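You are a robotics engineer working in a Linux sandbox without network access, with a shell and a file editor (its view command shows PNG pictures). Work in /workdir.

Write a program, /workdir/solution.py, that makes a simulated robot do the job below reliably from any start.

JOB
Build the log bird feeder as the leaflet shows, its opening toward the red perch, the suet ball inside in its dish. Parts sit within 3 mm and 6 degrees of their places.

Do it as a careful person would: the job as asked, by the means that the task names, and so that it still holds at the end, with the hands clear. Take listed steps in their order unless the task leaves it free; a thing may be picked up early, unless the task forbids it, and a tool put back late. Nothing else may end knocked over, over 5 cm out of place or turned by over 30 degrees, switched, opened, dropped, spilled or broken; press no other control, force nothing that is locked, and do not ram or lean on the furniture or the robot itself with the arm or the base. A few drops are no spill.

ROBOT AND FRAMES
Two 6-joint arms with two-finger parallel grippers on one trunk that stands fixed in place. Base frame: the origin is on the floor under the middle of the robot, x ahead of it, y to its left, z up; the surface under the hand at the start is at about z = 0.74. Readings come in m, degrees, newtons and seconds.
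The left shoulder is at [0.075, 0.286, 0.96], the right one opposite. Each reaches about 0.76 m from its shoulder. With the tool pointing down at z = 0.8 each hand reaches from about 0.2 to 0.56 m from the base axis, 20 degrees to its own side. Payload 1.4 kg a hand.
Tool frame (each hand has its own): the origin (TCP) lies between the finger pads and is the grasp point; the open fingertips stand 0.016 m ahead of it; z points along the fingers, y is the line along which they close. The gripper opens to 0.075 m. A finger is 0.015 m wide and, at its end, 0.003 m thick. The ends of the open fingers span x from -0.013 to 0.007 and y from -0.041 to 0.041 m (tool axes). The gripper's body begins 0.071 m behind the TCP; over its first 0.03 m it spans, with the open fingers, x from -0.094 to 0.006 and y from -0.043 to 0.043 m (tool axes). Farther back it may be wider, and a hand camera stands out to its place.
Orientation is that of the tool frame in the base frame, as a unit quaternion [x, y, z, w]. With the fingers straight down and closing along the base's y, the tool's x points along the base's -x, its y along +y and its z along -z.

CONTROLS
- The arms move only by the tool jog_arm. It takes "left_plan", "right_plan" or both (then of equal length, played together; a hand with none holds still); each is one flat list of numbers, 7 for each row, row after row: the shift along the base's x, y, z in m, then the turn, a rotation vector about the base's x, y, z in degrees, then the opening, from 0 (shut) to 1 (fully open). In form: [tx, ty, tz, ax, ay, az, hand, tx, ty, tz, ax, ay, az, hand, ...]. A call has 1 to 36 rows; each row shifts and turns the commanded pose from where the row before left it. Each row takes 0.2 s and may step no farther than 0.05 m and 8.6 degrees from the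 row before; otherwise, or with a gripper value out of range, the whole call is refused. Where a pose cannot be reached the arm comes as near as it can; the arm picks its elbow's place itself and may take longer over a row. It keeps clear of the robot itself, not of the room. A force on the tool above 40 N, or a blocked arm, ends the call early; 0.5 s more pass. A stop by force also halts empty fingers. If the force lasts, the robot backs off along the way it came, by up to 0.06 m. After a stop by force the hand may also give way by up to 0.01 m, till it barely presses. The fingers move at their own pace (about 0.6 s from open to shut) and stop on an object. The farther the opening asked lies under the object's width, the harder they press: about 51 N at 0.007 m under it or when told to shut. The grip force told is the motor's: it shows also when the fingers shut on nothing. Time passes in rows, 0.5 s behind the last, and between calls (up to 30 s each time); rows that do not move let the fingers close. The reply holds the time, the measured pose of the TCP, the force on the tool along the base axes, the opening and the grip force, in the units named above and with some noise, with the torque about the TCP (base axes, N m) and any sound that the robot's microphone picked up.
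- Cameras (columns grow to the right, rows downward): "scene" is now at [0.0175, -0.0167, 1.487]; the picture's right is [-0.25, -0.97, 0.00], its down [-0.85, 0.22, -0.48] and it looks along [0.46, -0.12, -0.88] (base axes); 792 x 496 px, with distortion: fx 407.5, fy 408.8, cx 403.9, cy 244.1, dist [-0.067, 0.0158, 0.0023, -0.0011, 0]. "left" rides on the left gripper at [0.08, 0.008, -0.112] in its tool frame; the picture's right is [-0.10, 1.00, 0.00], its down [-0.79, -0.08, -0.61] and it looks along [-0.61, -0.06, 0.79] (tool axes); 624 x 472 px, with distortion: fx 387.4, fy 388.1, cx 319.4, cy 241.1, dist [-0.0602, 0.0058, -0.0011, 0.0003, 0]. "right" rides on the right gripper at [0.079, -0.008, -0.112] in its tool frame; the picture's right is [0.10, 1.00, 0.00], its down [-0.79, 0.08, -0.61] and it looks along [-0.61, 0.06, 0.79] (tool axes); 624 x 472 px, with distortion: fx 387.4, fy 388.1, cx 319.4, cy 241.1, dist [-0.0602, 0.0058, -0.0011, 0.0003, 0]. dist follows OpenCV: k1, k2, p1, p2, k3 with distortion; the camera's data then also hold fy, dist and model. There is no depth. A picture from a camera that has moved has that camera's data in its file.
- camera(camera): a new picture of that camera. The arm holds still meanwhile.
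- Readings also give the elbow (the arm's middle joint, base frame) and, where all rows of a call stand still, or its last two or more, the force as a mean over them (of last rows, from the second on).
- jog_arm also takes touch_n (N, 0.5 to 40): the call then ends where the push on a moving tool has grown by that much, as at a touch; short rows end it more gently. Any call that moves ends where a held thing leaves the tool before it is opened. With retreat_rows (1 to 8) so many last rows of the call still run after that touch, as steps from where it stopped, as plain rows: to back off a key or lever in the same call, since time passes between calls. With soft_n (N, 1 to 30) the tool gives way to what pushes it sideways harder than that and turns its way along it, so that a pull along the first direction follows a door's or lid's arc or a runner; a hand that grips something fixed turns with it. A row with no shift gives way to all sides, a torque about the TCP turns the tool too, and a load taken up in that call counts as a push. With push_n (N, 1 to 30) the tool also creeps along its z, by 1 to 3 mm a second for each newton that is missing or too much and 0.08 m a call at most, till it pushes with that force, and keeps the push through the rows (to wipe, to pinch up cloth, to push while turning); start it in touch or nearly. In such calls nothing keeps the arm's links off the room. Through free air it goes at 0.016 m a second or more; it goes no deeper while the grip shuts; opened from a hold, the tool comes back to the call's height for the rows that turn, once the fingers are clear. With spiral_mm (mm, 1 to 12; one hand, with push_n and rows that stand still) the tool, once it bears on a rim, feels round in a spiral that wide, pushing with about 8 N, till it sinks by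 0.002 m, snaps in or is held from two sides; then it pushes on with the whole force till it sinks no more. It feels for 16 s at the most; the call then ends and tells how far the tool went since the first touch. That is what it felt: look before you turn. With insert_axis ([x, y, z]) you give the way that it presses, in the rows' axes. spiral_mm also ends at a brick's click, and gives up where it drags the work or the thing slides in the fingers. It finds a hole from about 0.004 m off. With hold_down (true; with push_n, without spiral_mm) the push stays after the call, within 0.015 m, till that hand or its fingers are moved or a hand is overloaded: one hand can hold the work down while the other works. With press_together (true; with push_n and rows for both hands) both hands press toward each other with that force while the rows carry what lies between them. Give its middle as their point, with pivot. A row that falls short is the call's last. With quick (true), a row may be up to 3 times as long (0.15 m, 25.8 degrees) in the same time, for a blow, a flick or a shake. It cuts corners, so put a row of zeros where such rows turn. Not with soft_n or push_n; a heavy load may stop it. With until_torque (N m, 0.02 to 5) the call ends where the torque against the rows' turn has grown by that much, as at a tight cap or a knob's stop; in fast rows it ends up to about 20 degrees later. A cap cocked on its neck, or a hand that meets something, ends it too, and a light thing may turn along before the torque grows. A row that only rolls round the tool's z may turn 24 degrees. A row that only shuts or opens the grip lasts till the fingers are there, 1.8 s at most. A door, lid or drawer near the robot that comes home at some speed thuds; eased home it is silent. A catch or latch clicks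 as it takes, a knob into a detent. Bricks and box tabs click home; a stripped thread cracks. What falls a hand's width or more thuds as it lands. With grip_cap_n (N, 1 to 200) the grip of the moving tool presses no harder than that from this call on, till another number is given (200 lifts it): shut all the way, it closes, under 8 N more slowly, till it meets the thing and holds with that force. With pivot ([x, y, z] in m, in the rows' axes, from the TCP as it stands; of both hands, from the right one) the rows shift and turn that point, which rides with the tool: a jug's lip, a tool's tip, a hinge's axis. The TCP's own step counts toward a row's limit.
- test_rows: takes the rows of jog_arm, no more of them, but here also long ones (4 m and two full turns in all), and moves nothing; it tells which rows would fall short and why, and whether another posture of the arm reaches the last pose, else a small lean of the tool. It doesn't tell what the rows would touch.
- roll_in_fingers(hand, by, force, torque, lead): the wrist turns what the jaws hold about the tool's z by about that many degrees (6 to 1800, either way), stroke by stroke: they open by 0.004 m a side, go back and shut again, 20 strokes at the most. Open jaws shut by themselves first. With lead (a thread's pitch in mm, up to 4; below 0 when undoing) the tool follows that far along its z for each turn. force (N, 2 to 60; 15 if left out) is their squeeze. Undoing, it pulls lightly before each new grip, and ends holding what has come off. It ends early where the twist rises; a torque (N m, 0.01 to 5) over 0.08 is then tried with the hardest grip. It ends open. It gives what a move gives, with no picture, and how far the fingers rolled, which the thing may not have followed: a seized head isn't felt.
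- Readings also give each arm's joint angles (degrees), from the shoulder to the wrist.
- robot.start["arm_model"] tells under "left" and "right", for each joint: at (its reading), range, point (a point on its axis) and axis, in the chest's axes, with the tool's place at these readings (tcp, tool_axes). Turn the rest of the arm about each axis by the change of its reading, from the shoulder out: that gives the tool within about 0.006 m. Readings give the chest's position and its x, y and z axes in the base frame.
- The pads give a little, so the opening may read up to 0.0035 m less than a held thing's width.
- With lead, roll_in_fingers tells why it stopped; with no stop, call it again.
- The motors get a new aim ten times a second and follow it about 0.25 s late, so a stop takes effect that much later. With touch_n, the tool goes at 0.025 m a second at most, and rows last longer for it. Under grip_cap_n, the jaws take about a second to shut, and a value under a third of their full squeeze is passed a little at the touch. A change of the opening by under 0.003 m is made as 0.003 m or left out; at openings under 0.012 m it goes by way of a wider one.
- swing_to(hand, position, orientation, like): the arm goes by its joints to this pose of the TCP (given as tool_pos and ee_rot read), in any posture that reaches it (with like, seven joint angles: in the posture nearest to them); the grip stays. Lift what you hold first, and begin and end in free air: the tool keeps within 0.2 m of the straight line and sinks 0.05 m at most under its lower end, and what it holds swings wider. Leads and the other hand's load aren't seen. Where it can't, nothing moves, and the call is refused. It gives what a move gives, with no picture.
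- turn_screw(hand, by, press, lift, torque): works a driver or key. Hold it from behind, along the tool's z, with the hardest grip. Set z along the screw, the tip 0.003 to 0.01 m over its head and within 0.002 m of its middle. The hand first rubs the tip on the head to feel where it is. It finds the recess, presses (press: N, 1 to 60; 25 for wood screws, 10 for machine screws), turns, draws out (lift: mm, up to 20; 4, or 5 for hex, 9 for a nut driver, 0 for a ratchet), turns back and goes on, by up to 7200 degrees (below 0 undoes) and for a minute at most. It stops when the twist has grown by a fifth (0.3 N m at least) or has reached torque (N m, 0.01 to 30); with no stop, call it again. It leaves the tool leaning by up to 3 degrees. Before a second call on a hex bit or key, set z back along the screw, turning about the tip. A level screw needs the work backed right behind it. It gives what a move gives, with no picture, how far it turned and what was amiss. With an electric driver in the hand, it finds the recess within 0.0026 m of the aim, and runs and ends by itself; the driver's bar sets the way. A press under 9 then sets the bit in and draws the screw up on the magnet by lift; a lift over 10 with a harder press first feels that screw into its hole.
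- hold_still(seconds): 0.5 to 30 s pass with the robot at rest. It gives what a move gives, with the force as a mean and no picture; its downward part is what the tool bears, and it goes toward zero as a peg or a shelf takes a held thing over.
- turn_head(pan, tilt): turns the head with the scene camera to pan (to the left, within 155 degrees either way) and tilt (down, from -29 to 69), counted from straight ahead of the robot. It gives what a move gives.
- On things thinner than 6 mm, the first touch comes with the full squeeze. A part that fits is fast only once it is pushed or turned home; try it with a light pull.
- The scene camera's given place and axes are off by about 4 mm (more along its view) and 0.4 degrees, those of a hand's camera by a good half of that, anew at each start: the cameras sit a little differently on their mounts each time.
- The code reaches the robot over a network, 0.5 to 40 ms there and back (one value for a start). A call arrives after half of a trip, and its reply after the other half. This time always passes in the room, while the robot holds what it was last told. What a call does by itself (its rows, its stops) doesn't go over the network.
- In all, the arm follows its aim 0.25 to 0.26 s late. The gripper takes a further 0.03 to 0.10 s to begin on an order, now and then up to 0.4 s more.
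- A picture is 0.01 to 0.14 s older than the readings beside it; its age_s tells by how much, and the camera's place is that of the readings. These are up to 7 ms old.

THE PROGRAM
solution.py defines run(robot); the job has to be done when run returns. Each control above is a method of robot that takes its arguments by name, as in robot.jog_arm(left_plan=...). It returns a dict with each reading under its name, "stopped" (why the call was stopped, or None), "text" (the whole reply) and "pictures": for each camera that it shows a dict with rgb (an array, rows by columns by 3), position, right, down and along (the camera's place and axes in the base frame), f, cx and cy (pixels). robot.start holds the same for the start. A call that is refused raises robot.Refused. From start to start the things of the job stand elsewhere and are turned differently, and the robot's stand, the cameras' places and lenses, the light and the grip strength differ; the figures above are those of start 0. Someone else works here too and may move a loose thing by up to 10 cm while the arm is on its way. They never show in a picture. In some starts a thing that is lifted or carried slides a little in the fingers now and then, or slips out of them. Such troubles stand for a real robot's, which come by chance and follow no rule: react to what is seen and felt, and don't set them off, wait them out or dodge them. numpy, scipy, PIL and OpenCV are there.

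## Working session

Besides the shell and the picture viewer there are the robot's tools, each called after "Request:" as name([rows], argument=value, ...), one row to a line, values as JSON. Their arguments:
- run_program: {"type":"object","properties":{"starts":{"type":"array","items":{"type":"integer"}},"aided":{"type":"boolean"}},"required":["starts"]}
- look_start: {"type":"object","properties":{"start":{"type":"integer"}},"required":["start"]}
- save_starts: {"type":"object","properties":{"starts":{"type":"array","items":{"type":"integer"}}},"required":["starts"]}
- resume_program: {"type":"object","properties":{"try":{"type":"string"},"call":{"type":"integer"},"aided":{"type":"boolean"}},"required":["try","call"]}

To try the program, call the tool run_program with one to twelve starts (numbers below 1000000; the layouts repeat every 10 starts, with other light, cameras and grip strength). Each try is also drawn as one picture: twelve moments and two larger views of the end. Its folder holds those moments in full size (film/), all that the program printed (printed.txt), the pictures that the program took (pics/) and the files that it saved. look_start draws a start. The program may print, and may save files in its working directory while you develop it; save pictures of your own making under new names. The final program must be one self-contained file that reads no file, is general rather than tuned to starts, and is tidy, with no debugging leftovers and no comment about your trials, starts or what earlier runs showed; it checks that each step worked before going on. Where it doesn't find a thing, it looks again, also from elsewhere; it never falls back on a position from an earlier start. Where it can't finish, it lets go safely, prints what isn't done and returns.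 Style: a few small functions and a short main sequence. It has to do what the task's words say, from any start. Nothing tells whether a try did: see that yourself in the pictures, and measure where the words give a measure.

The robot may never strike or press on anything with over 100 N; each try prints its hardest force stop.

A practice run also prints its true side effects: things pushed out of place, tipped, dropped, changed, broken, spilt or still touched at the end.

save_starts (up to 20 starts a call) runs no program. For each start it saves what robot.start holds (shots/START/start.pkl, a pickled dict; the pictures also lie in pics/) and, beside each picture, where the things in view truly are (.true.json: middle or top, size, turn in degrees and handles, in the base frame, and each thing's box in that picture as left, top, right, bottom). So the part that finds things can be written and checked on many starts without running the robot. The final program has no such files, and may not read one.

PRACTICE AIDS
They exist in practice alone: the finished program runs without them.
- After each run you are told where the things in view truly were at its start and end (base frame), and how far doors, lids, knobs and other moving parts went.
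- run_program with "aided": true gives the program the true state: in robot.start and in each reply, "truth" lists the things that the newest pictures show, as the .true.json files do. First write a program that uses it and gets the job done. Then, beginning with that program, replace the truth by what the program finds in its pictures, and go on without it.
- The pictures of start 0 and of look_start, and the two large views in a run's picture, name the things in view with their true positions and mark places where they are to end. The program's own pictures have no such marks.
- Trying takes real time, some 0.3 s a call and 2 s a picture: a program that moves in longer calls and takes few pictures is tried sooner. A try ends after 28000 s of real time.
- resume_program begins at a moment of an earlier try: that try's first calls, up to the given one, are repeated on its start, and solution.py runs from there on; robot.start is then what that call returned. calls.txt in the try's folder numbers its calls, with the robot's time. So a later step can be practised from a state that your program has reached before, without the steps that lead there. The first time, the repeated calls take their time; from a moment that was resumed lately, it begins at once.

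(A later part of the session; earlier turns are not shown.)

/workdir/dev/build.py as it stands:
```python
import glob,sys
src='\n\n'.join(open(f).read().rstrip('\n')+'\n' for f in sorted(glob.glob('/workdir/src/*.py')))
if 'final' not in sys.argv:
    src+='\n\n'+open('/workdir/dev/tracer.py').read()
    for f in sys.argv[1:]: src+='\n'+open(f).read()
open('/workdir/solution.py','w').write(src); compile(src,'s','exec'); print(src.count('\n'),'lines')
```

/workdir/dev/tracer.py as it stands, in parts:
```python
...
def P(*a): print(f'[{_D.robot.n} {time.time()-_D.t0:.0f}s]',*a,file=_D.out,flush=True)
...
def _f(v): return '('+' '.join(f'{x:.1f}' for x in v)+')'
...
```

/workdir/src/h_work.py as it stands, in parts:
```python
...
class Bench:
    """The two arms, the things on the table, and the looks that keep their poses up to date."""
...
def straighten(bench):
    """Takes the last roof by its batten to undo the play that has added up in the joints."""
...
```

View /workdir/view/a.png

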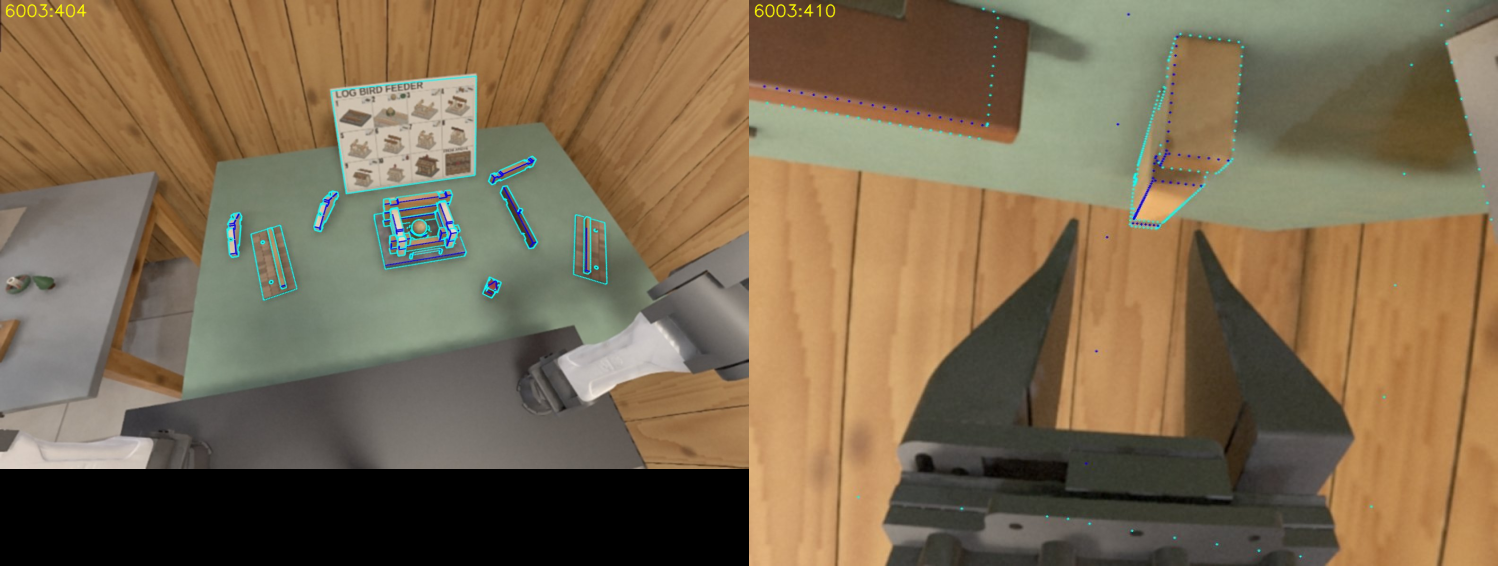

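```bash
cd /workdir/dev; cat > x6.py <<'E'
"""practice only: skews the finished house on purpose, to exercise the straightening"""
_actions=actions
def _skew(b):
    a=np.random.default_rng().uniform(0,6.28); bias=np.array([math.cos(a),math.sin(a),0])*.0045; old=Bench.top_offsets
    P('SKEW toward',_f(bias*1e3)); Bench.top_offsets=lambda s:old(s)-bias
    try: straighten(b)
    finally: Bench.top_offsets=old
def actions(b):
    yield from _actions(b)
    if not b.due:
        yield _skew
        yield from _actions(b)
E
python build.py x6.py; OMP_NUM_THREADS=1 timeout 500 python plan.py 1 | tail -22 | cut -c1-150; rm -rf ../bak/src033; cp -r ../src ../bak/src033; df -h /workdir | tail -1
```

```text
2170 lines
52 88 {'cross': 3092, 'long': 2478, 'stub': 9536, 'gable': 2779, 'ridge': 1747, 'roof': 1325, 'turret': 2500, 'dish': 5000, 'ball': 2500}
start 1
   dish  pick r [ 0.66 -0.03] c0.7 tilt45 lean-0 mis0 x-0 o68 > table c4.0 pick r [ 0.28 -0.01] c0.4 tilt1 lean0 mis0 x1 o75 > seat c1.2 r tilt1 lean0
   ball  pick r [ 0.64 -0.2 ] c0.9 tilt26 lean0 mis0 x-2 o61 > seat c2.8 r tilt26 lean0 q[ 73.  59. -26. -94.]
   cross  pick r [0.34 0.07] c1.0 tilt6 lean-0 mis0 x0 o35 > seat c1.2 r tilt6 lean-0 q[ 54.  60.  -2. -20.]
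   cross  pick r [ 0.47 -0.04] c0.6 tilt20 lean0 mis0 x-12 o38 > seat c1.1 r tilt20 lean0 q[99. 24. -2. -6.]
   long  pick r [ 0.44 -0.44] c0.7 tilt8 lean0 mis0 x29 o34 > seat c0.7 r tilt8 lean0 q[ 55.  65.   8. -99.]
   stub  pick r [ 0.4  -0.55] c0.4 tilt3 lean0 mis0 x-0 o63 > seat c0.5 r tilt3 lean0 q[ 57.  69.   1. -21.]
   stub  pick r [ 0.66 -0.58] c1.1 tilt39 lean0 mis0 x24 o38 > seat c3.2 r tilt39 lean0 q[92. 54. 38. 99.]
   cross  pick r [0.47 0.  ] c0.5 tilt23 lean-0 mis0 x-15 o41 > seat c1.2 r tilt23 lean-0 q[ 88.  33.  -9. -22.]
   cross  pick l [0.49 0.08] c0.5 tilt4 lean-0 mis0 x-16 o39 > table c2.8 pick r [0.34 0.09] c1.0 tilt6 lean-0 mis0 x0 o35 > seat c1.2 r tilt6 lean-0 
   long  pick r [ 0.5 -0.4] c0.7 tilt17 lean-0 mis0 x-33 o30 > seat c1.7 r tilt17 lean-0 q[49. 72. 17. 81.]
   long  pick r [ 0.49 -0.36] c0.7 tilt2 lean-0 mis0 x-33 o36 > seat c0.8 r tilt2 lean-0 q[85. 58.  2. 74.]
   gable  pick l [0.75 0.13] c1.4 tilt52 lean0 mis0 x-25 o31 > seat c3.9 l tilt52 lean0 q[58. 30. 39. 39.]
   gable  pick l [0.62 0.09] c4.4 tilt42 lean9 mis10 x-13 o52 > table c6.9 pick r [ 0.41 -0.01] c0.6 tilt4 lean0 mis0 x-24 o34 > seat c0.7 r tilt4 lea
   ridge  pick r [ 0.45 -0.48] c1.0 tilt8 lean0 mis0 x-4 o36 > seat c1.2 r tilt8 lean0 q[ 67.  71.   8. -96.]
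   roof  pick r [ 0.57 -0.68] c2.1 tilt49 lean-0 mis0 x34 o31 > table c29.4 pick l [0.44 0.06] c1.6 tilt2 lean-0 mis0 x-14 o28 > hand c15.8 > seat c4.
   roof  pick l [0.55 0.27] c1.6 tilt4 lean-0 mis0 x49 o36 > table c5.1 pick r [ 0.33 -0.04] c1.5 tilt4 lean0 mis0 x-4 o29 > seat c1.8 r tilt27 lean27
   turret  pick r [ 0.65 -0.33] c2.5 tilt27 lean-0 mis0 x-0 o44 > seat c5.3 r tilt27 lean-0 q[ 80.  47.  -7. -14.]
   time 4.071913957595825
/dev/vda        252G   29G   53G  35% /
```

Request:
run_program(starts=[7000,7001,7002,7003,7004,7005,7006,7007,7008,7009,7012,7015])

```text
start 7000: the program ran to its end; ended at 1706 s after 895 calls; force stops 0; side effects: none; picture: runs/033_start7000/film.png
truly, at the start (base frame, m): pale cross log middle [0.647, -0.247, 0.756], turned -61.0 degrees; pale cross log middle [0.335, -0.08, 0.756], turned 2.0 degrees; pale cross log middle [0.389, 0.029, 0.756], turned -17.0 degrees; pale cross log middle [0.503, 0.221, 0.756], turned 2.0 degrees; long log middle [0.504, -0.393, 0.756], turned 11.0 degrees; long log middle [0.246, -0.298, 0.756], turned -100.0 degrees; long log middle [0.384, -0.454, 0.756], turned -6.0 degrees; corner stub middle [0.496, -0.58, 0.756], turned 37.0 degrees; corner stub middle [0.41, -0.555, 0.756], turned 118.0 degrees; pale gable middle [0.571, 0.071, 0.764], turned -81.0 degrees; pale gable middle [0.675, 0.045, 0.764], turned -91.0 degrees; dark ridge beam middle [0.525, -0.502, 0.762], turned 0.0 degrees; shingle roof panel middle [0.352, 0.196, 0.75], turned -78.0 degrees; shingle roof panel middle [0.554, -0.671, 0.75], turned -178.0 degrees; red bell turret middle [0.724, -0.537, 0.773], turned 122.0 degrees; green feed dish middle [0.65, -0.097, 0.75], turned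 -168.0 degrees
truly, at the end (base frame, m): pale cross log middle [0.505, -0.135, 0.825], turned 0.0 degrees; pale cross log middle [0.505, -0.265, 0.789], turned 0.0 degrees; pale cross log middle [0.504, -0.265, 0.825], turned 0.0 degrees; pale cross log middle [0.505, -0.135, 0.789], turned 0.0 degrees; long log middle [0.549, -0.2, 0.807], turned -90.0 degrees; long log middle [0.459, -0.201, 0.843], turned -90.0 degrees; long log middle [0.549, -0.2, 0.843], turned 90.0 degrees; corner stub middle [0.459, -0.265, 0.807], turned -90.0 degrees; corner stub middle [0.459, -0.135, 0.807], turned -90.0 degrees; pale gable middle [0.504, -0.136, 0.869], turned 1.0 degrees; pale gable middle [0.504, -0.266, 0.869], turned 1.0 degrees; dark ridge beam middle [0.504, -0.201, 0.9], turned 90.0 degrees; shingle roof panel middle [0.559, -0.2, 0.882], turned 90.0 degrees; shingle roof panel middle [0.449, -0.202, 0.882], turned -90.0 degrees; red bell turret middle [0.504, -0.2, 0.941], turned -90.0 degrees
Trouble: the right hand does not come to its place
Trouble: the stub is not where it was
Trouble: the turret is not where it was

start 7001: the program ran to its end; ended at 1765 s after 992 calls; force stops 0; side effects: none; picture: runs/033_start7001/film.png
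truly, at the start (base frame, m): pale cross log middle [0.47, -0.042, 0.756], turned -6.0 degrees; pale cross log middle [0.467, 0.004, 0.756], turned 0.0 degrees; pale cross log middle [0.341, 0.066, 0.756], turned -17.0 degrees; pale cross log middle [0.494, 0.082, 0.756], turned -32.0 degrees; long log middle [0.486, -0.356, 0.756], turned 1.0 degrees; long log middle [0.497, -0.395, 0.756], turned 2.0 degrees; long log middle [0.439, -0.437, 0.756], turned 179.0 degrees; corner stub middle [0.399, -0.546, 0.756], turned -52.0 degrees; corner stub middle [0.662, -0.576, 0.756], turned 163.0 degrees; pale gable middle [0.616, 0.089, 0.764], turned -93.0 degrees; pale gable middle [0.752, 0.127, 0.764], turned -6.0 degrees; dark ridge beam middle [0.453, -0.48, 0.762], turned 3.0 degrees; shingle roof panel middle [0.548, 0.268, 0.75], turned 153.0 degrees; shingle roof panel middle [0.572, -0.682, 0.75], turned -165.0 degrees; red bell turret middle [0.649, -0.329, 0.773], turned -79.0 degrees; green feed dish middle [0.655, -0.034, 0.75], turned -78.0 degrees
truly, at the end (base frame, m): pale cross log middle [0.505, -0.265, 0.789], turned 0.0 degrees; pale cross log middle [0.506, -0.134, 0.825], turned 0.0 degrees; pale cross log middle [0.505, -0.265, 0.825], turned 0.0 degrees; pale cross log middle [0.505, -0.135, 0.789], turned 0.0 degrees; long log middle [0.46, -0.199, 0.843], turned -91.0 degrees; long log middle [0.55, -0.2, 0.843], turned 89.0 degrees; long log middle [0.551, -0.2, 0.807], turned 90.0 degrees; corner stub middle [0.461, -0.135, 0.807], turned 90.0 degrees; pale gable middle [0.504, -0.264, 0.869], turned 179.0 degrees; pale gable middle [0.505, -0.134, 0.869], turned 0.0 degrees; dark ridge beam middle [0.504, -0.2, 0.9], turned -91.0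 degrees; shingle roof panel middle [0.559, -0.2, 0.882], turned 89.0 degrees; shingle roof panel middle [0.45, -0.2, 0.882], turned -91.0 degrees; red bell turret middle [0.504, -0.2, 0.941], turned -91.0 degrees; green fir sign middle [0.358, 0.872, 0.77], turned -90.0 degrees
Trouble: the stub does not sit right
Trouble: the long is not where it was
Trouble: the roof has slipped out of the fingers

start 7002: the program ran to its end; ended at 1445 s after 810 calls; force stops 0; side effects: none; picture: runs/033_start7002/film.png
truly, at the start (base frame, m): pale cross log middle [0.362, -0.058, 0.756], turned -109.0 degrees; pale cross log middle [0.453, 0.165, 0.756], turned 8.0 degrees; pale cross log middle [0.402, 0.546, 0.756], turned -14.0 degrees; pale cross log middle [0.267, 0.232, 0.756], turned 133.0 degrees; long log middle [0.537, -0.148, 0.756], turned 1.0 degrees; long log middle [0.525, -0.186, 0.756], turned -2.0 degrees; long log middle [0.466, -0.54, 0.756], turned -171.0 degrees; corner stub middle [0.246, -0.252, 0.756], turned 153.0 degrees; corner stub middle [0.263, -0.1, 0.756], turned 90.0 degrees; pale gable middle [0.589, 0.303, 0.764], turned -96.0 degrees; pale gable middle [0.501, 0.307, 0.764], turned 124.0 degrees; dark ridge beam middle [0.543, -0.247, 0.762], turned 6.0 degrees; shingle roof panel middle [0.513, 0.434, 0.75], turned 0.0 degrees; shingle roof panel middle [0.464, -0.428, 0.75], turned -173.0 degrees; red bell turret middle [0.708, -0.268, 0.773], turned -37.0 degrees; green feed dish middle [0.622, 0.167, 0.75], turned 100.0 degrees
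truly, at the end (base frame, m): pale cross log middle [0.504, -0.065, 0.789], turned -180.0 degrees; pale cross log middle [0.504, 0.065, 0.825], turned 1.0 degrees; pale cross log middle [0.505, 0.065, 0.789], turned 0.0 degrees; pale cross log middle [0.503, -0.065, 0.825], turned 0.0 degrees; long log middle [0.459, -0.001, 0.843], turned 90.0 degrees; long log middle [0.549, 0.001, 0.843], turned 90.0 degrees; long log middle [0.549, 0.0, 0.807], turned -90.0 degrees; corner stub middle [0.459, -0.064, 0.807], turned 90.0 degrees; corner stub middle [0.459, 0.066, 0.807], turned 90.0 degrees; pale gable middle [0.504, -0.066, 0.869], turned -179.0 degrees; pale gable middle [0.505, 0.065, 0.869], turned -179.0 degrees; dark ridge beam middle [0.504, -0.001, 0.9], turned 90.0 degrees; shingle roof panel middle [0.559, 0.0, 0.882], turned 90.0 degrees; shingle roof panel middle [0.45, -0.001, 0.882], turned -90.0 degrees; red bell turret middle [0.504, -0.001, 0.941], turned -180.0 degrees
Trouble: the roof is not where it was

start 7003: the program ran to its end; ended at 1644 s after 876 calls; force stops 0; side effects: none; picture: runs/033_start7003/film.png
truly, at the start (base frame, m): pale cross log middle [0.315, -0.173, 0.756], turned -144.0 degrees; pale cross log middle [0.503, -0.04, 0.756], turned -6.0 degrees; pale cross log middle [0.45, 0.055, 0.756], turned -14.0 degrees; pale cross log middle [0.465, 0.105, 0.756], turned 0.0 degrees; long log middle [0.317, -0.46, 0.756], turned 6.0 degrees; long log middle [0.514, -0.382, 0.756], turned 12.0 degrees; long log middle [0.691, -0.562, 0.756], turned 108.0 degrees; corner stub middle [0.404, -0.54, 0.756], turned -8.0 degrees; corner stub middle [0.541, -0.607, 0.756], turned -142.0 degrees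; pale gable middle [0.601, 0.304, 0.764], turned 0.0 degrees; pale gable middle [0.637, 0.043, 0.764], turned 153.0 degrees; dark ridge beam middle [0.515, -0.5, 0.762], turned 0.0 degrees; shingle roof panel middle [0.502, 0.2, 0.75], turned 11.0 degrees; shingle roof panel middle [0.382, -0.668, 0.75], turned 149.0 degrees; red bell turret middle [0.309, -0.336, 0.773], turned 141.0 degrees; green feed dish middle [0.642, -0.221, 0.75], turned 154.0 degrees
truly, at the end (base frame, m): pale cross log middle [0.505, -0.136, 0.789], turned 180.0 degrees; pale cross log middle [0.504, -0.266, 0.825], turned 0.0 degrees; pale cross log middle [0.504, -0.136, 0.825], turned 0.0 degrees; pale cross log middle [0.505, -0.266, 0.789], turned 0.0 degrees; long log middle [0.549, -0.201, 0.843], turned -90.0 degrees; long log middle [0.549, -0.201, 0.807], turned 90.0 degrees; long log middle [0.459, -0.2, 0.843], turned -90.0 degrees; corner stub middle [0.459, -0.136, 0.807], turned 90.0 degrees; pale gable middle [0.505, -0.135, 0.869], turned -1.0 degrees; pale gable middle [0.504, -0.265, 0.869], turned -1.0 degrees; dark ridge beam middle [0.504, -0.2, 0.9], turned -90.0 degrees; shingle roof panel middle [0.559, -0.202, 0.882], turned 90.0 degrees; shingle roof panel middle [0.45, -0.198, 0.882], turned -90.0 degrees; red bell turret middle [0.504, -0.2, 0.941], turned 90.0 degrees
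Trouble: the dish is not where it was
Trouble: the roof has slipped out of the fingers

start 7004: the program ran to its end; ended at 1770 s after 961 calls; force stops 0; side effects: none; picture: runs/033_start7004/film.png
truly, at the start (base frame, m): pale cross log middle [0.436, -0.011, 0.756], turned 26.0 degrees; pale cross log middle [0.405, 0.115, 0.756], turned 4.0 degrees; pale cross log middle [0.44, 0.064, 0.756], turned 1.0 degrees; pale cross log middle [0.707, 0.138, 0.756], turned -6.0 degrees; long log middle [0.521, -0.351, 0.756], turned 11.0 degrees; long log middle [0.5, -0.407, 0.756], turned 0.0 degrees; long log middle [0.476, -0.452, 0.756], turned -6.0 degrees; corner stub middle [0.46, -0.518, 0.756], turned 97.0 degrees; corner stub middle [0.54, -0.559, 0.756], turned 167.0 degrees; pale gable middle [0.598, -0.001, 0.764], turned -115.0 degrees; pale gable middle [0.549, 0.328, 0.764], turned 21.0 degrees; dark ridge beam middle [0.718, -0.449, 0.762], turned 6.0 degrees; shingle roof panel middle [0.52, 0.235, 0.75], turned 0.0 degrees; shingle roof panel middle [0.606, -0.66, 0.75], turned -170.0 degrees; red bell turret middle [0.632, -0.171, 0.773], turned -116.0 degrees; green feed dish middle [0.368, -0.139, 0.75], turned 14.0 degrees
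truly, at the end (base frame, m): pale cross log middle [0.505, -0.135, 0.789], turned 0.0 degrees; pale cross log middle [0.505, -0.135, 0.825], turned 0.0 degrees; pale cross log middle [0.505, -0.265, 0.789], turned 0.0 degrees; pale cross log middle [0.505, -0.265, 0.825], turned 0.0 degrees; long log middle [0.459, -0.201, 0.843], turned -90.0 degrees; long log middle [0.549, -0.2, 0.843], turned 90.0 degrees; long log middle [0.55, -0.2, 0.807], turned 90.0 degrees; corner stub middle [0.46, -0.135, 0.807], turned 90.0 degrees; pale gable middle [0.503, -0.136, 0.869], turned 1.0 degrees; pale gable middle [0.504, -0.266, 0.869], turned -179.0 degrees; dark ridge beam middle [0.503, -0.2, 0.9], turned -89.0 degrees; shingle roof panel middle [0.558, -0.2, 0.882], turned 90.0 degrees; shingle roof panel middle [0.449, -0.202, 0.882], turned -90.0 degrees; red bell turret middle [0.503, -0.2, 0.941], turned -179.0 degrees

start 7005: the program ran to its end; ended at 1562 s after 856 calls; force stops 0; side effects: none; picture: runs/033_start7005/film.png
truly, at the start (base frame, m): pale cross log middle [0.477, -0.091, 0.756], turned 7.0 degrees; pale cross log middle [0.429, -0.012, 0.756], turned -2.0 degrees; pale cross log middle [0.487, 0.107, 0.756], turned -178.0 degrees; pale cross log middle [0.445, 0.052, 0.756], turned 11.0 degrees; long log middle [0.463, -0.396, 0.756], turned -2.0 degrees; long log middle [0.506, -0.44, 0.756], turned -2.0 degrees; long log middle [0.541, -0.49, 0.756], turned 0.0 degrees; corner stub middle [0.664, -0.687, 0.756], turned 47.0 degrees; corner stub middle [0.657, -0.329, 0.756], turned 44.0 degrees; pale gable middle [0.577, -0.004, 0.764], turned -92.0 degrees; pale gable middle [0.676, -0.037, 0.764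], turned 85.0 degrees; dark ridge beam middle [0.474, -0.549, 0.762], turned 2.0 degrees; shingle roof panel middle [0.535, 0.231, 0.75], turned -20.0 degrees; shingle roof panel middle [0.421, -0.706, 0.75], turned -51.0 degrees; red bell turret middle [0.608, -0.618, 0.773], turned -34.0 degrees; green feed dish middle [0.351, -0.21, 0.75], turned 88.0 degrees
truly, at the end (base frame, m): pale cross log middle [0.506, -0.315, 0.825], turned 0.0 degrees; pale cross log middle [0.506, -0.185, 0.825], turned 0.0 degrees; pale cross log middle [0.505, -0.315, 0.789], turned -180.0 degrees; pale cross log middle [0.506, -0.185, 0.789], turned 0.0 degrees; long log middle [0.551, -0.249, 0.807], turned 90.0 degrees; long log middle [0.461, -0.25, 0.843], turned 90.0 degrees; long log middle [0.551, -0.25, 0.843], turned 90.0 degrees; corner stub middle [0.461, -0.185, 0.807], turned 90.0 degrees; pale gable middle [0.505, -0.185, 0.869], turned 1.0 degrees; pale gable middle [0.505, -0.315, 0.869], turned 0.0 degrees; dark ridge beam middle [0.505, -0.25, 0.9], turned -90.0 degrees; shingle roof panel middle [0.56, -0.25, 0.882], turned 90.0 degrees; shingle roof panel middle [0.45, -0.251, 0.882], turned -90.0 degrees; red bell turret middle [0.505, -0.25, 0.941], turned 0.0 degrees

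start 7006: the program ran to its end; ended at 742 s after 334 calls; force stops 0; side effects: none; picture: runs/033_start7006/film.png
truly, at the start (base frame, m): pale cross log middle [0.398, -0.106, 0.756], turned 176.0 degrees; pale cross log middle [0.429, -0.059, 0.756], turned -7.0 degrees; pale cross log middle [0.256, -0.023, 0.756], turned -2.0 degrees; pale cross log middle [0.464, 0.014, 0.756], turned -159.0 degrees; long log middle [0.314, -0.576, 0.756], turned 100.0 degrees; long log middle [0.475, -0.462, 0.756], turned -2.0 degrees; long log middle [0.5, -0.5, 0.756], turned -1.0 degrees; corner stub middle [0.519, -0.579, 0.756], turned 19.0 degrees; corner stub middle [0.652, -0.433, 0.756], turned -58.0 degrees; pale gable middle [0.588, -0.011, 0.764], turned -91.0 degrees; pale gable middle [0.753, 0.006, 0.764], turned 1.0 degrees; dark ridge beam middle [0.522, -0.534, 0.762], turned 0.0 degrees; shingle roof panel middle [0.444, 0.222, 0.75], turned 147.0 degrees; shingle roof panel middle [0.545, -0.694, 0.75], turned -173.0 degrees; red bell turret middle [0.659, -0.495, 0.773], turned 74.0 degrees; green feed dish middle [0.649, -0.145, 0.75], turned -15.0 degrees
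truly, at the end (base frame, m): pale cross log middle [0.398, -0.106, 0.756], turned 176.0 degrees; pale cross log middle [0.429, -0.059, 0.756], turned -7.0 degrees; pale cross log middle [0.256, -0.023, 0.756], turned -2.0 degrees; pale cross log middle [0.464, 0.014, 0.756], turned -159.0 degrees; long log middle [0.314, -0.576, 0.756], turned 100.0 degrees; long log middle [0.475, -0.462, 0.756], turned -2.0 degrees; long log middle [0.5, -0.5, 0.756], turned -1.0 degrees; corner stub middle [0.519, -0.579, 0.756], turned 19.0 degrees; corner stub middle [0.652, -0.433, 0.756], turned -58.0 degrees; pale gable middle [0.588, -0.011, 0.764], turned -91.0 degrees; pale gable middle [0.753, 0.006, 0.764], turned 1.0 degrees; dark ridge beam middle [0.522, -0.534, 0.762], turned 0.0 degrees; shingle roof panel middle [0.444, 0.222, 0.75], turned 147.0 degrees; shingle roof panel middle [0.545, -0.694, 0.75], turned -173.0 degrees; red bell turret middle [0.659, -0.495, 0.773], turned 74.0 degrees; green feed dish middle [0.504, -0.249, 0.772], turned -62.0 degrees
Trouble: the ball has slipped out of the fingers
Trouble: the ball is not to be seen
Trouble: the ball is not to be seen
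Trouble: the ball is not to be seen
Trouble: the ball is not to be seen
Trouble: the ball is not to be seen
Trouble: the ball is not to be seen
Trouble: the ball is not to be seen
Trouble: the ball is not to be seen
Trouble: the ball is not to be seen
Trouble: the ball is not to be seen
Trouble: the ball is not to be seen
Trouble: the ball is not to be seen
Trouble: the ball is not to be seen
Trouble: the ball is not to be seen
Trouble: the ball is not to be seen
Not done: ball, cross, cross, long, stub, stub, cross, cross, long, long, gable, gable, ridge, roof, roof, turret

start 7007: the program ran to its end; ended at 1535 s after 828 calls; force stops 0; side effects: none; picture: runs/033_start7007/film.png
truly, at the start (base frame, m): pale cross log middle [0.464, -0.038, 0.756], turned 176.0 degrees; pale cross log middle [0.453, 0.005, 0.756], turned 4.0 degrees; pale cross log middle [0.376, 0.06, 0.756], turned -10.0 degrees; pale cross log middle [0.521, 0.115, 0.756], turned -2.0 degrees; long log middle [0.509, -0.355, 0.756], turned 178.0 degrees; long log middle [0.298, -0.435, 0.756], turned -108.0 degrees; long log middle [0.442, -0.431, 0.756], turned -24.0 degrees; corner stub middle [0.593, -0.44, 0.756], turned -176.0 degrees; corner stub middle [0.412, -0.584, 0.756], turned -164.0 degrees; pale gable middle [0.773, 0.122, 0.764], turned 121.0 degrees; pale gable middle [0.663, 0.114, 0.764], turned -75.0 degrees; dark ridge beam middle [0.517, -0.509, 0.762], turned 4.0 degrees; shingle roof panel middle [0.481, 0.258, 0.75], turned 22.0 degrees; shingle roof panel middle [0.564, -0.693, 0.75], turned 161.0 degrees; red bell turret middle [0.656, -0.191, 0.773], turned 168.0 degrees; green feed dish middle [0.66, -0.03, 0.75], turned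 108.0 degrees
truly, at the end (base frame, m): pale cross log middle [0.506, -0.134, 0.825], turned -180.0 degrees; pale cross log middle [0.505, -0.265, 0.789], turned 0.0 degrees; pale cross log middle [0.505, -0.135, 0.789], turned 0.0 degrees; pale cross log middle [0.506, -0.264, 0.825], turned 0.0 degrees; long log middle [0.46, -0.2, 0.843], turned -90.0 degrees; long log middle [0.551, -0.199, 0.807], turned -90.0 degrees; long log middle [0.55, -0.199, 0.843], turned -90.0 degrees; corner stub middle [0.461, -0.134, 0.807], turned -90.0 degrees; pale gable middle [0.505, -0.265, 0.869], turned -179.0 degrees; pale gable middle [0.505, -0.135, 0.869], turned 1.0 degrees; dark ridge beam middle [0.505, -0.2, 0.9], turned 90.0 degrees; shingle roof panel middle [0.56, -0.199, 0.882], turned 90.0 degrees; shingle roof panel middle [0.45, -0.201, 0.882], turned -90.0 degrees; red bell turret middle [0.505, -0.201, 0.941], turned -180.0 degrees
Trouble: the gable has slipped out of the fingers

start 7008: the program ran to its end; ended at 1604 s after 853 calls; force stops 0; side effects: none; picture: runs/033_start7008/film.png
truly, at the start (base frame, m): pale cross log middle [0.393, 0.007, 0.756], turned 0.0 degrees; pale cross log middle [0.465, 0.055, 0.756], turned -2.0 degrees; pale cross log middle [0.454, 0.107, 0.756], turned 6.0 degrees; pale cross log middle [0.408, 0.175, 0.756], turned -9.0 degrees; long log middle [0.655, -0.263, 0.756], turned 79.0 degrees; long log middle [0.465, -0.322, 0.756], turned -14.0 degrees; long log middle [0.53, -0.388, 0.756], turned -6.0 degrees; corner stub middle [0.45, -0.534, 0.756], turned -136.0 degrees; corner stub middle [0.328, -0.336, 0.756], turned 92.0 degrees; pale gable middle [0.594, 0.14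, 0.764], turned -97.0 degrees; pale gable middle [0.739, 0.219, 0.764], turned -91.0 degrees; dark ridge beam middle [0.536, -0.445, 0.762], turned -2.0 degrees; shingle roof panel middle [0.47, 0.321, 0.75], turned 8.0 degrees; shingle roof panel middle [0.66, -0.627, 0.75], turned 171.0 degrees; red bell turret middle [0.527, -0.504, 0.773], turned -43.0 degrees; green feed dish middle [0.609, 0.016, 0.75], turned 72.0 degrees
truly, at the end (base frame, m): pale cross log middle [0.504, -0.086, 0.825], turned -1.0 degrees; pale cross log middle [0.504, -0.216, 0.825], turned -1.0 degrees; pale cross log middle [0.505, -0.216, 0.789], turned 0.0 degrees; pale cross log middle [0.505, -0.085, 0.789], turned 0.0 degrees; long log middle [0.459, -0.149, 0.843], turned -90.0 degrees; long log middle [0.549, -0.151, 0.843], turned -90.0 degrees; long log middle [0.549, -0.151, 0.807], turned 90.0 degrees; corner stub middle [0.459, -0.086, 0.807], turned -90.0 degrees; pale gable middle [0.504, -0.085, 0.869], turned -1.0 degrees; pale gable middle [0.504, -0.215, 0.869], turned -1.0 degrees; dark ridge beam middle [0.504, -0.15, 0.9], turned 90.0 degrees; shingle roof panel middle [0.559, -0.151, 0.882], turned 90.0 degrees; shingle roof panel middle [0.45, -0.148, 0.882], turned -90.0 degrees; red bell turret middle [0.505, -0.15, 0.941], turned 0.0 degrees

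start 7009: the program ran to its end; ended at 1655 s after 897 calls; force stops 0; side effects: none; picture: runs/033_start7009/film.png
truly, at the start (base frame, m): pale cross log middle [0.43, 0.004, 0.756], turned 1.0 degrees; pale cross log middle [0.351, -0.097, 0.756], turned -66.0 degrees; pale cross log middle [0.445, 0.11, 0.756], turned -3.0 degrees; pale cross log middle [0.404, 0.165, 0.756], turned -9.0 degrees; long log middle [0.438, -0.307, 0.756], turned -2.0 degrees; long log middle [0.41, -0.523, 0.756], turned -126.0 degrees; long log middle [0.542, -0.398, 0.756], turned -10.0 degrees; corner stub middle [0.559, -0.503, 0.756], turned -176.0 degrees; corner stub middle [0.658, -0.264, 0.756], turned 57.0 degrees; pale gable middle [0.471, 0.045, 0.764], turned 177.0 degrees; pale gable middle [0.632, 0.151, 0.764], turned 2.0 degrees; dark ridge beam middle [0.519, -0.346, 0.762], turned -2.0 degrees; shingle roof panel middle [0.496, 0.32, 0.75], turned -39.0 degrees; shingle roof panel middle [0.735, -0.604, 0.75], turned -144.0 degrees; red bell turret middle [0.635, -0.115, 0.773], turned -99.0 degrees; green feed dish middle [0.658, 0.013, 0.75], turned -102.0 degrees
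truly, at the end (base frame, m): pale cross log middle [0.505, -0.216, 0.825], turned 0.0 degrees; pale cross log middle [0.505, -0.216, 0.789], turned -180.0 degrees; pale cross log middle [0.505, -0.085, 0.789], turned 0.0 degrees; pale cross log middle [0.506, -0.086, 0.825], turned 0.0 degrees; long log middle [0.55, -0.152, 0.843], turned -90.0 degrees; long log middle [0.55, -0.151, 0.807], turned -90.0 degrees; long log middle [0.46, -0.152, 0.843], turned 90.0 degrees; corner stub middle [0.461, -0.086, 0.807], turned -90.0 degrees; corner stub middle [0.46, -0.216, 0.807], turned 90.0 degrees; pale gable middle [0.506, -0.087, 0.869], turned 180.0 degrees; pale gable middle [0.506, -0.217, 0.869], turned 0.0 degrees; dark ridge beam middle [0.506, -0.152, 0.9], turned -90.0 degrees; shingle roof panel middle [0.561, -0.152, 0.882], turned 90.0 degrees; shingle roof panel middle [0.451, -0.151, 0.882], turned -90.0 degrees; red bell turret middle [0.506, -0.153, 0.941], turned -90.0 degrees
Not done: a part seems to sit over 3 mm from its place

start 7012: the program ran to its end; ended at 1790 s after 990 calls; force stops 0; side effects: none; picture: runs/033_start7012/film.png
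truly, at the start (base frame, m): pale cross log middle [0.362, -0.058, 0.756], turned -109.0 degrees; pale cross log middle [0.453, 0.165, 0.756], turned 8.0 degrees; pale cross log middle [0.402, 0.546, 0.756], turned -14.0 degrees; pale cross log middle [0.267, 0.232, 0.756], turned 133.0 degrees; long log middle [0.537, -0.148, 0.756], turned 1.0 degrees; long log middle [0.525, -0.186, 0.756], turned -2.0 degrees; long log middle [0.466, -0.54, 0.756], turned -171.0 degrees; corner stub middle [0.246, -0.252, 0.756], turned 153.0 degrees; corner stub middle [0.263, -0.1, 0.756], turned 90.0 degrees; pale gable middle [0.589, 0.303, 0.764], turned -96.0 degrees; pale gable middle [0.501, 0.307, 0.764], turned 124.0 degrees; dark ridge beam middle [0.543, -0.247, 0.762], turned 6.0 degrees; shingle roof panel middle [0.513, 0.434, 0.75], turned 0.0 degrees; shingle roof panel middle [0.464, -0.428, 0.75], turned -173.0 degrees; red bell turret middle [0.708, -0.268, 0.773], turned -37.0 degrees; green feed dish middle [0.622, 0.167, 0.75], turned 100.0 degrees
truly, at the end (base frame, m): pale cross log middle [0.505, -0.065, 0.789], turned -180.0 degrees; pale cross log middle [0.504, 0.064, 0.825], turned 0.0 degrees; pale cross log middle [0.505, 0.065, 0.789], turned 0.0 degrees; pale cross log middle [0.505, -0.066, 0.825], turned 0.0 degrees; long log middle [0.459, -0.001, 0.843], turned 90.0 degrees; long log middle [0.549, 0.0, 0.843], turned 90.0 degrees; long log middle [0.55, 0.0, 0.807], turned -90.0 degrees; corner stub middle [0.46, -0.065, 0.807], turned 90.0 degrees; corner stub middle [0.46, 0.065, 0.807], turned 90.0 degrees; pale gable middle [0.505, -0.066, 0.869], turned -180.0 degrees; pale gable middle [0.504, 0.064, 0.869], turned -180.0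 degrees; dark ridge beam middle [0.504, -0.001, 0.9], turned 90.0 degrees; shingle roof panel middle [0.559, -0.001, 0.882], turned 90.0 degrees; shingle roof panel middle [0.45, 0.0, 0.882], turned -90.0 degrees; red bell turret middle [0.505, -0.001, 0.941], turned -180.0 degrees
Trouble: the right arm cannot get there
Trouble: the roof is not where it was
Trouble: the ridge may have tipped
Trouble: the right arm cannot get there

start 7015: the program ran to its end; ended at 1540 s after 805 calls; force stops 0; side effects: none; picture: runs/033_start7015/film.png
truly, at the start (base frame, m): pale cross log middle [0.477, -0.091, 0.756], turned 7.0 degrees; pale cross log middle [0.429, -0.012, 0.756], turned -2.0 degrees; pale cross log middle [0.487, 0.107, 0.756], turned -178.0 degrees; pale cross log middle [0.445, 0.052, 0.756], turned 11.0 degrees; long log middle [0.463, -0.396, 0.756], turned -2.0 degrees; long log middle [0.506, -0.44, 0.756], turned -2.0 degrees; long log middle [0.541, -0.49, 0.756], turned 0.0 degrees; corner stub middle [0.664, -0.687, 0.756], turned 47.0 degrees; corner stub middle [0.657, -0.329, 0.756], turned 44.0 degrees; pale gable middle [0.577, -0.004, 0.764], turned -92.0 degrees; pale gable middle [0.676, -0.037, 0.764], turned 85.0 degrees; dark ridge beam middle [0.474, -0.549, 0.762], turned 2.0 degrees; shingle roof panel middle [0.535, 0.231, 0.75], turned -20.0 degrees; shingle roof panel middle [0.421, -0.706, 0.75], turned -51.0 degrees; red bell turret middle [0.608, -0.618, 0.773], turned -34.0 degrees; green feed dish middle [0.351, -0.21, 0.75], turned 88.0 degrees
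truly, at the end (base frame, m): pale cross log middle [0.503, -0.314, 0.825], turned 0.0 degrees; pale cross log middle [0.505, -0.185, 0.789], turned 0.0 degrees; pale cross log middle [0.504, -0.315, 0.789], turned 180.0 degrees; pale cross log middle [0.506, -0.184, 0.825], turned 0.0 degrees; long log middle [0.55, -0.25, 0.807], turned -91.0 degrees; long log middle [0.549, -0.249, 0.843], turned -91.0 degrees; long log middle [0.459, -0.249, 0.843], turned 89.0 degrees; corner stub middle [0.461, -0.184, 0.807], turned 90.0 degrees; pale gable middle [0.505, -0.185, 0.869], turned -180.0 degrees; pale gable middle [0.503, -0.315, 0.869], turned 0.0 degrees; dark ridge beam middle [0.504, -0.25, 0.9], turned -91.0 degrees; shingle roof panel middle [0.559, -0.251, 0.882], turned 89.0 degrees; shingle roof panel middle [0.449, -0.25, 0.882], turned -91.0 degrees; red bell turret middle [0.504, -0.251, 0.941], turned -1.0 degrees
Trouble: the stub is not where it was
```

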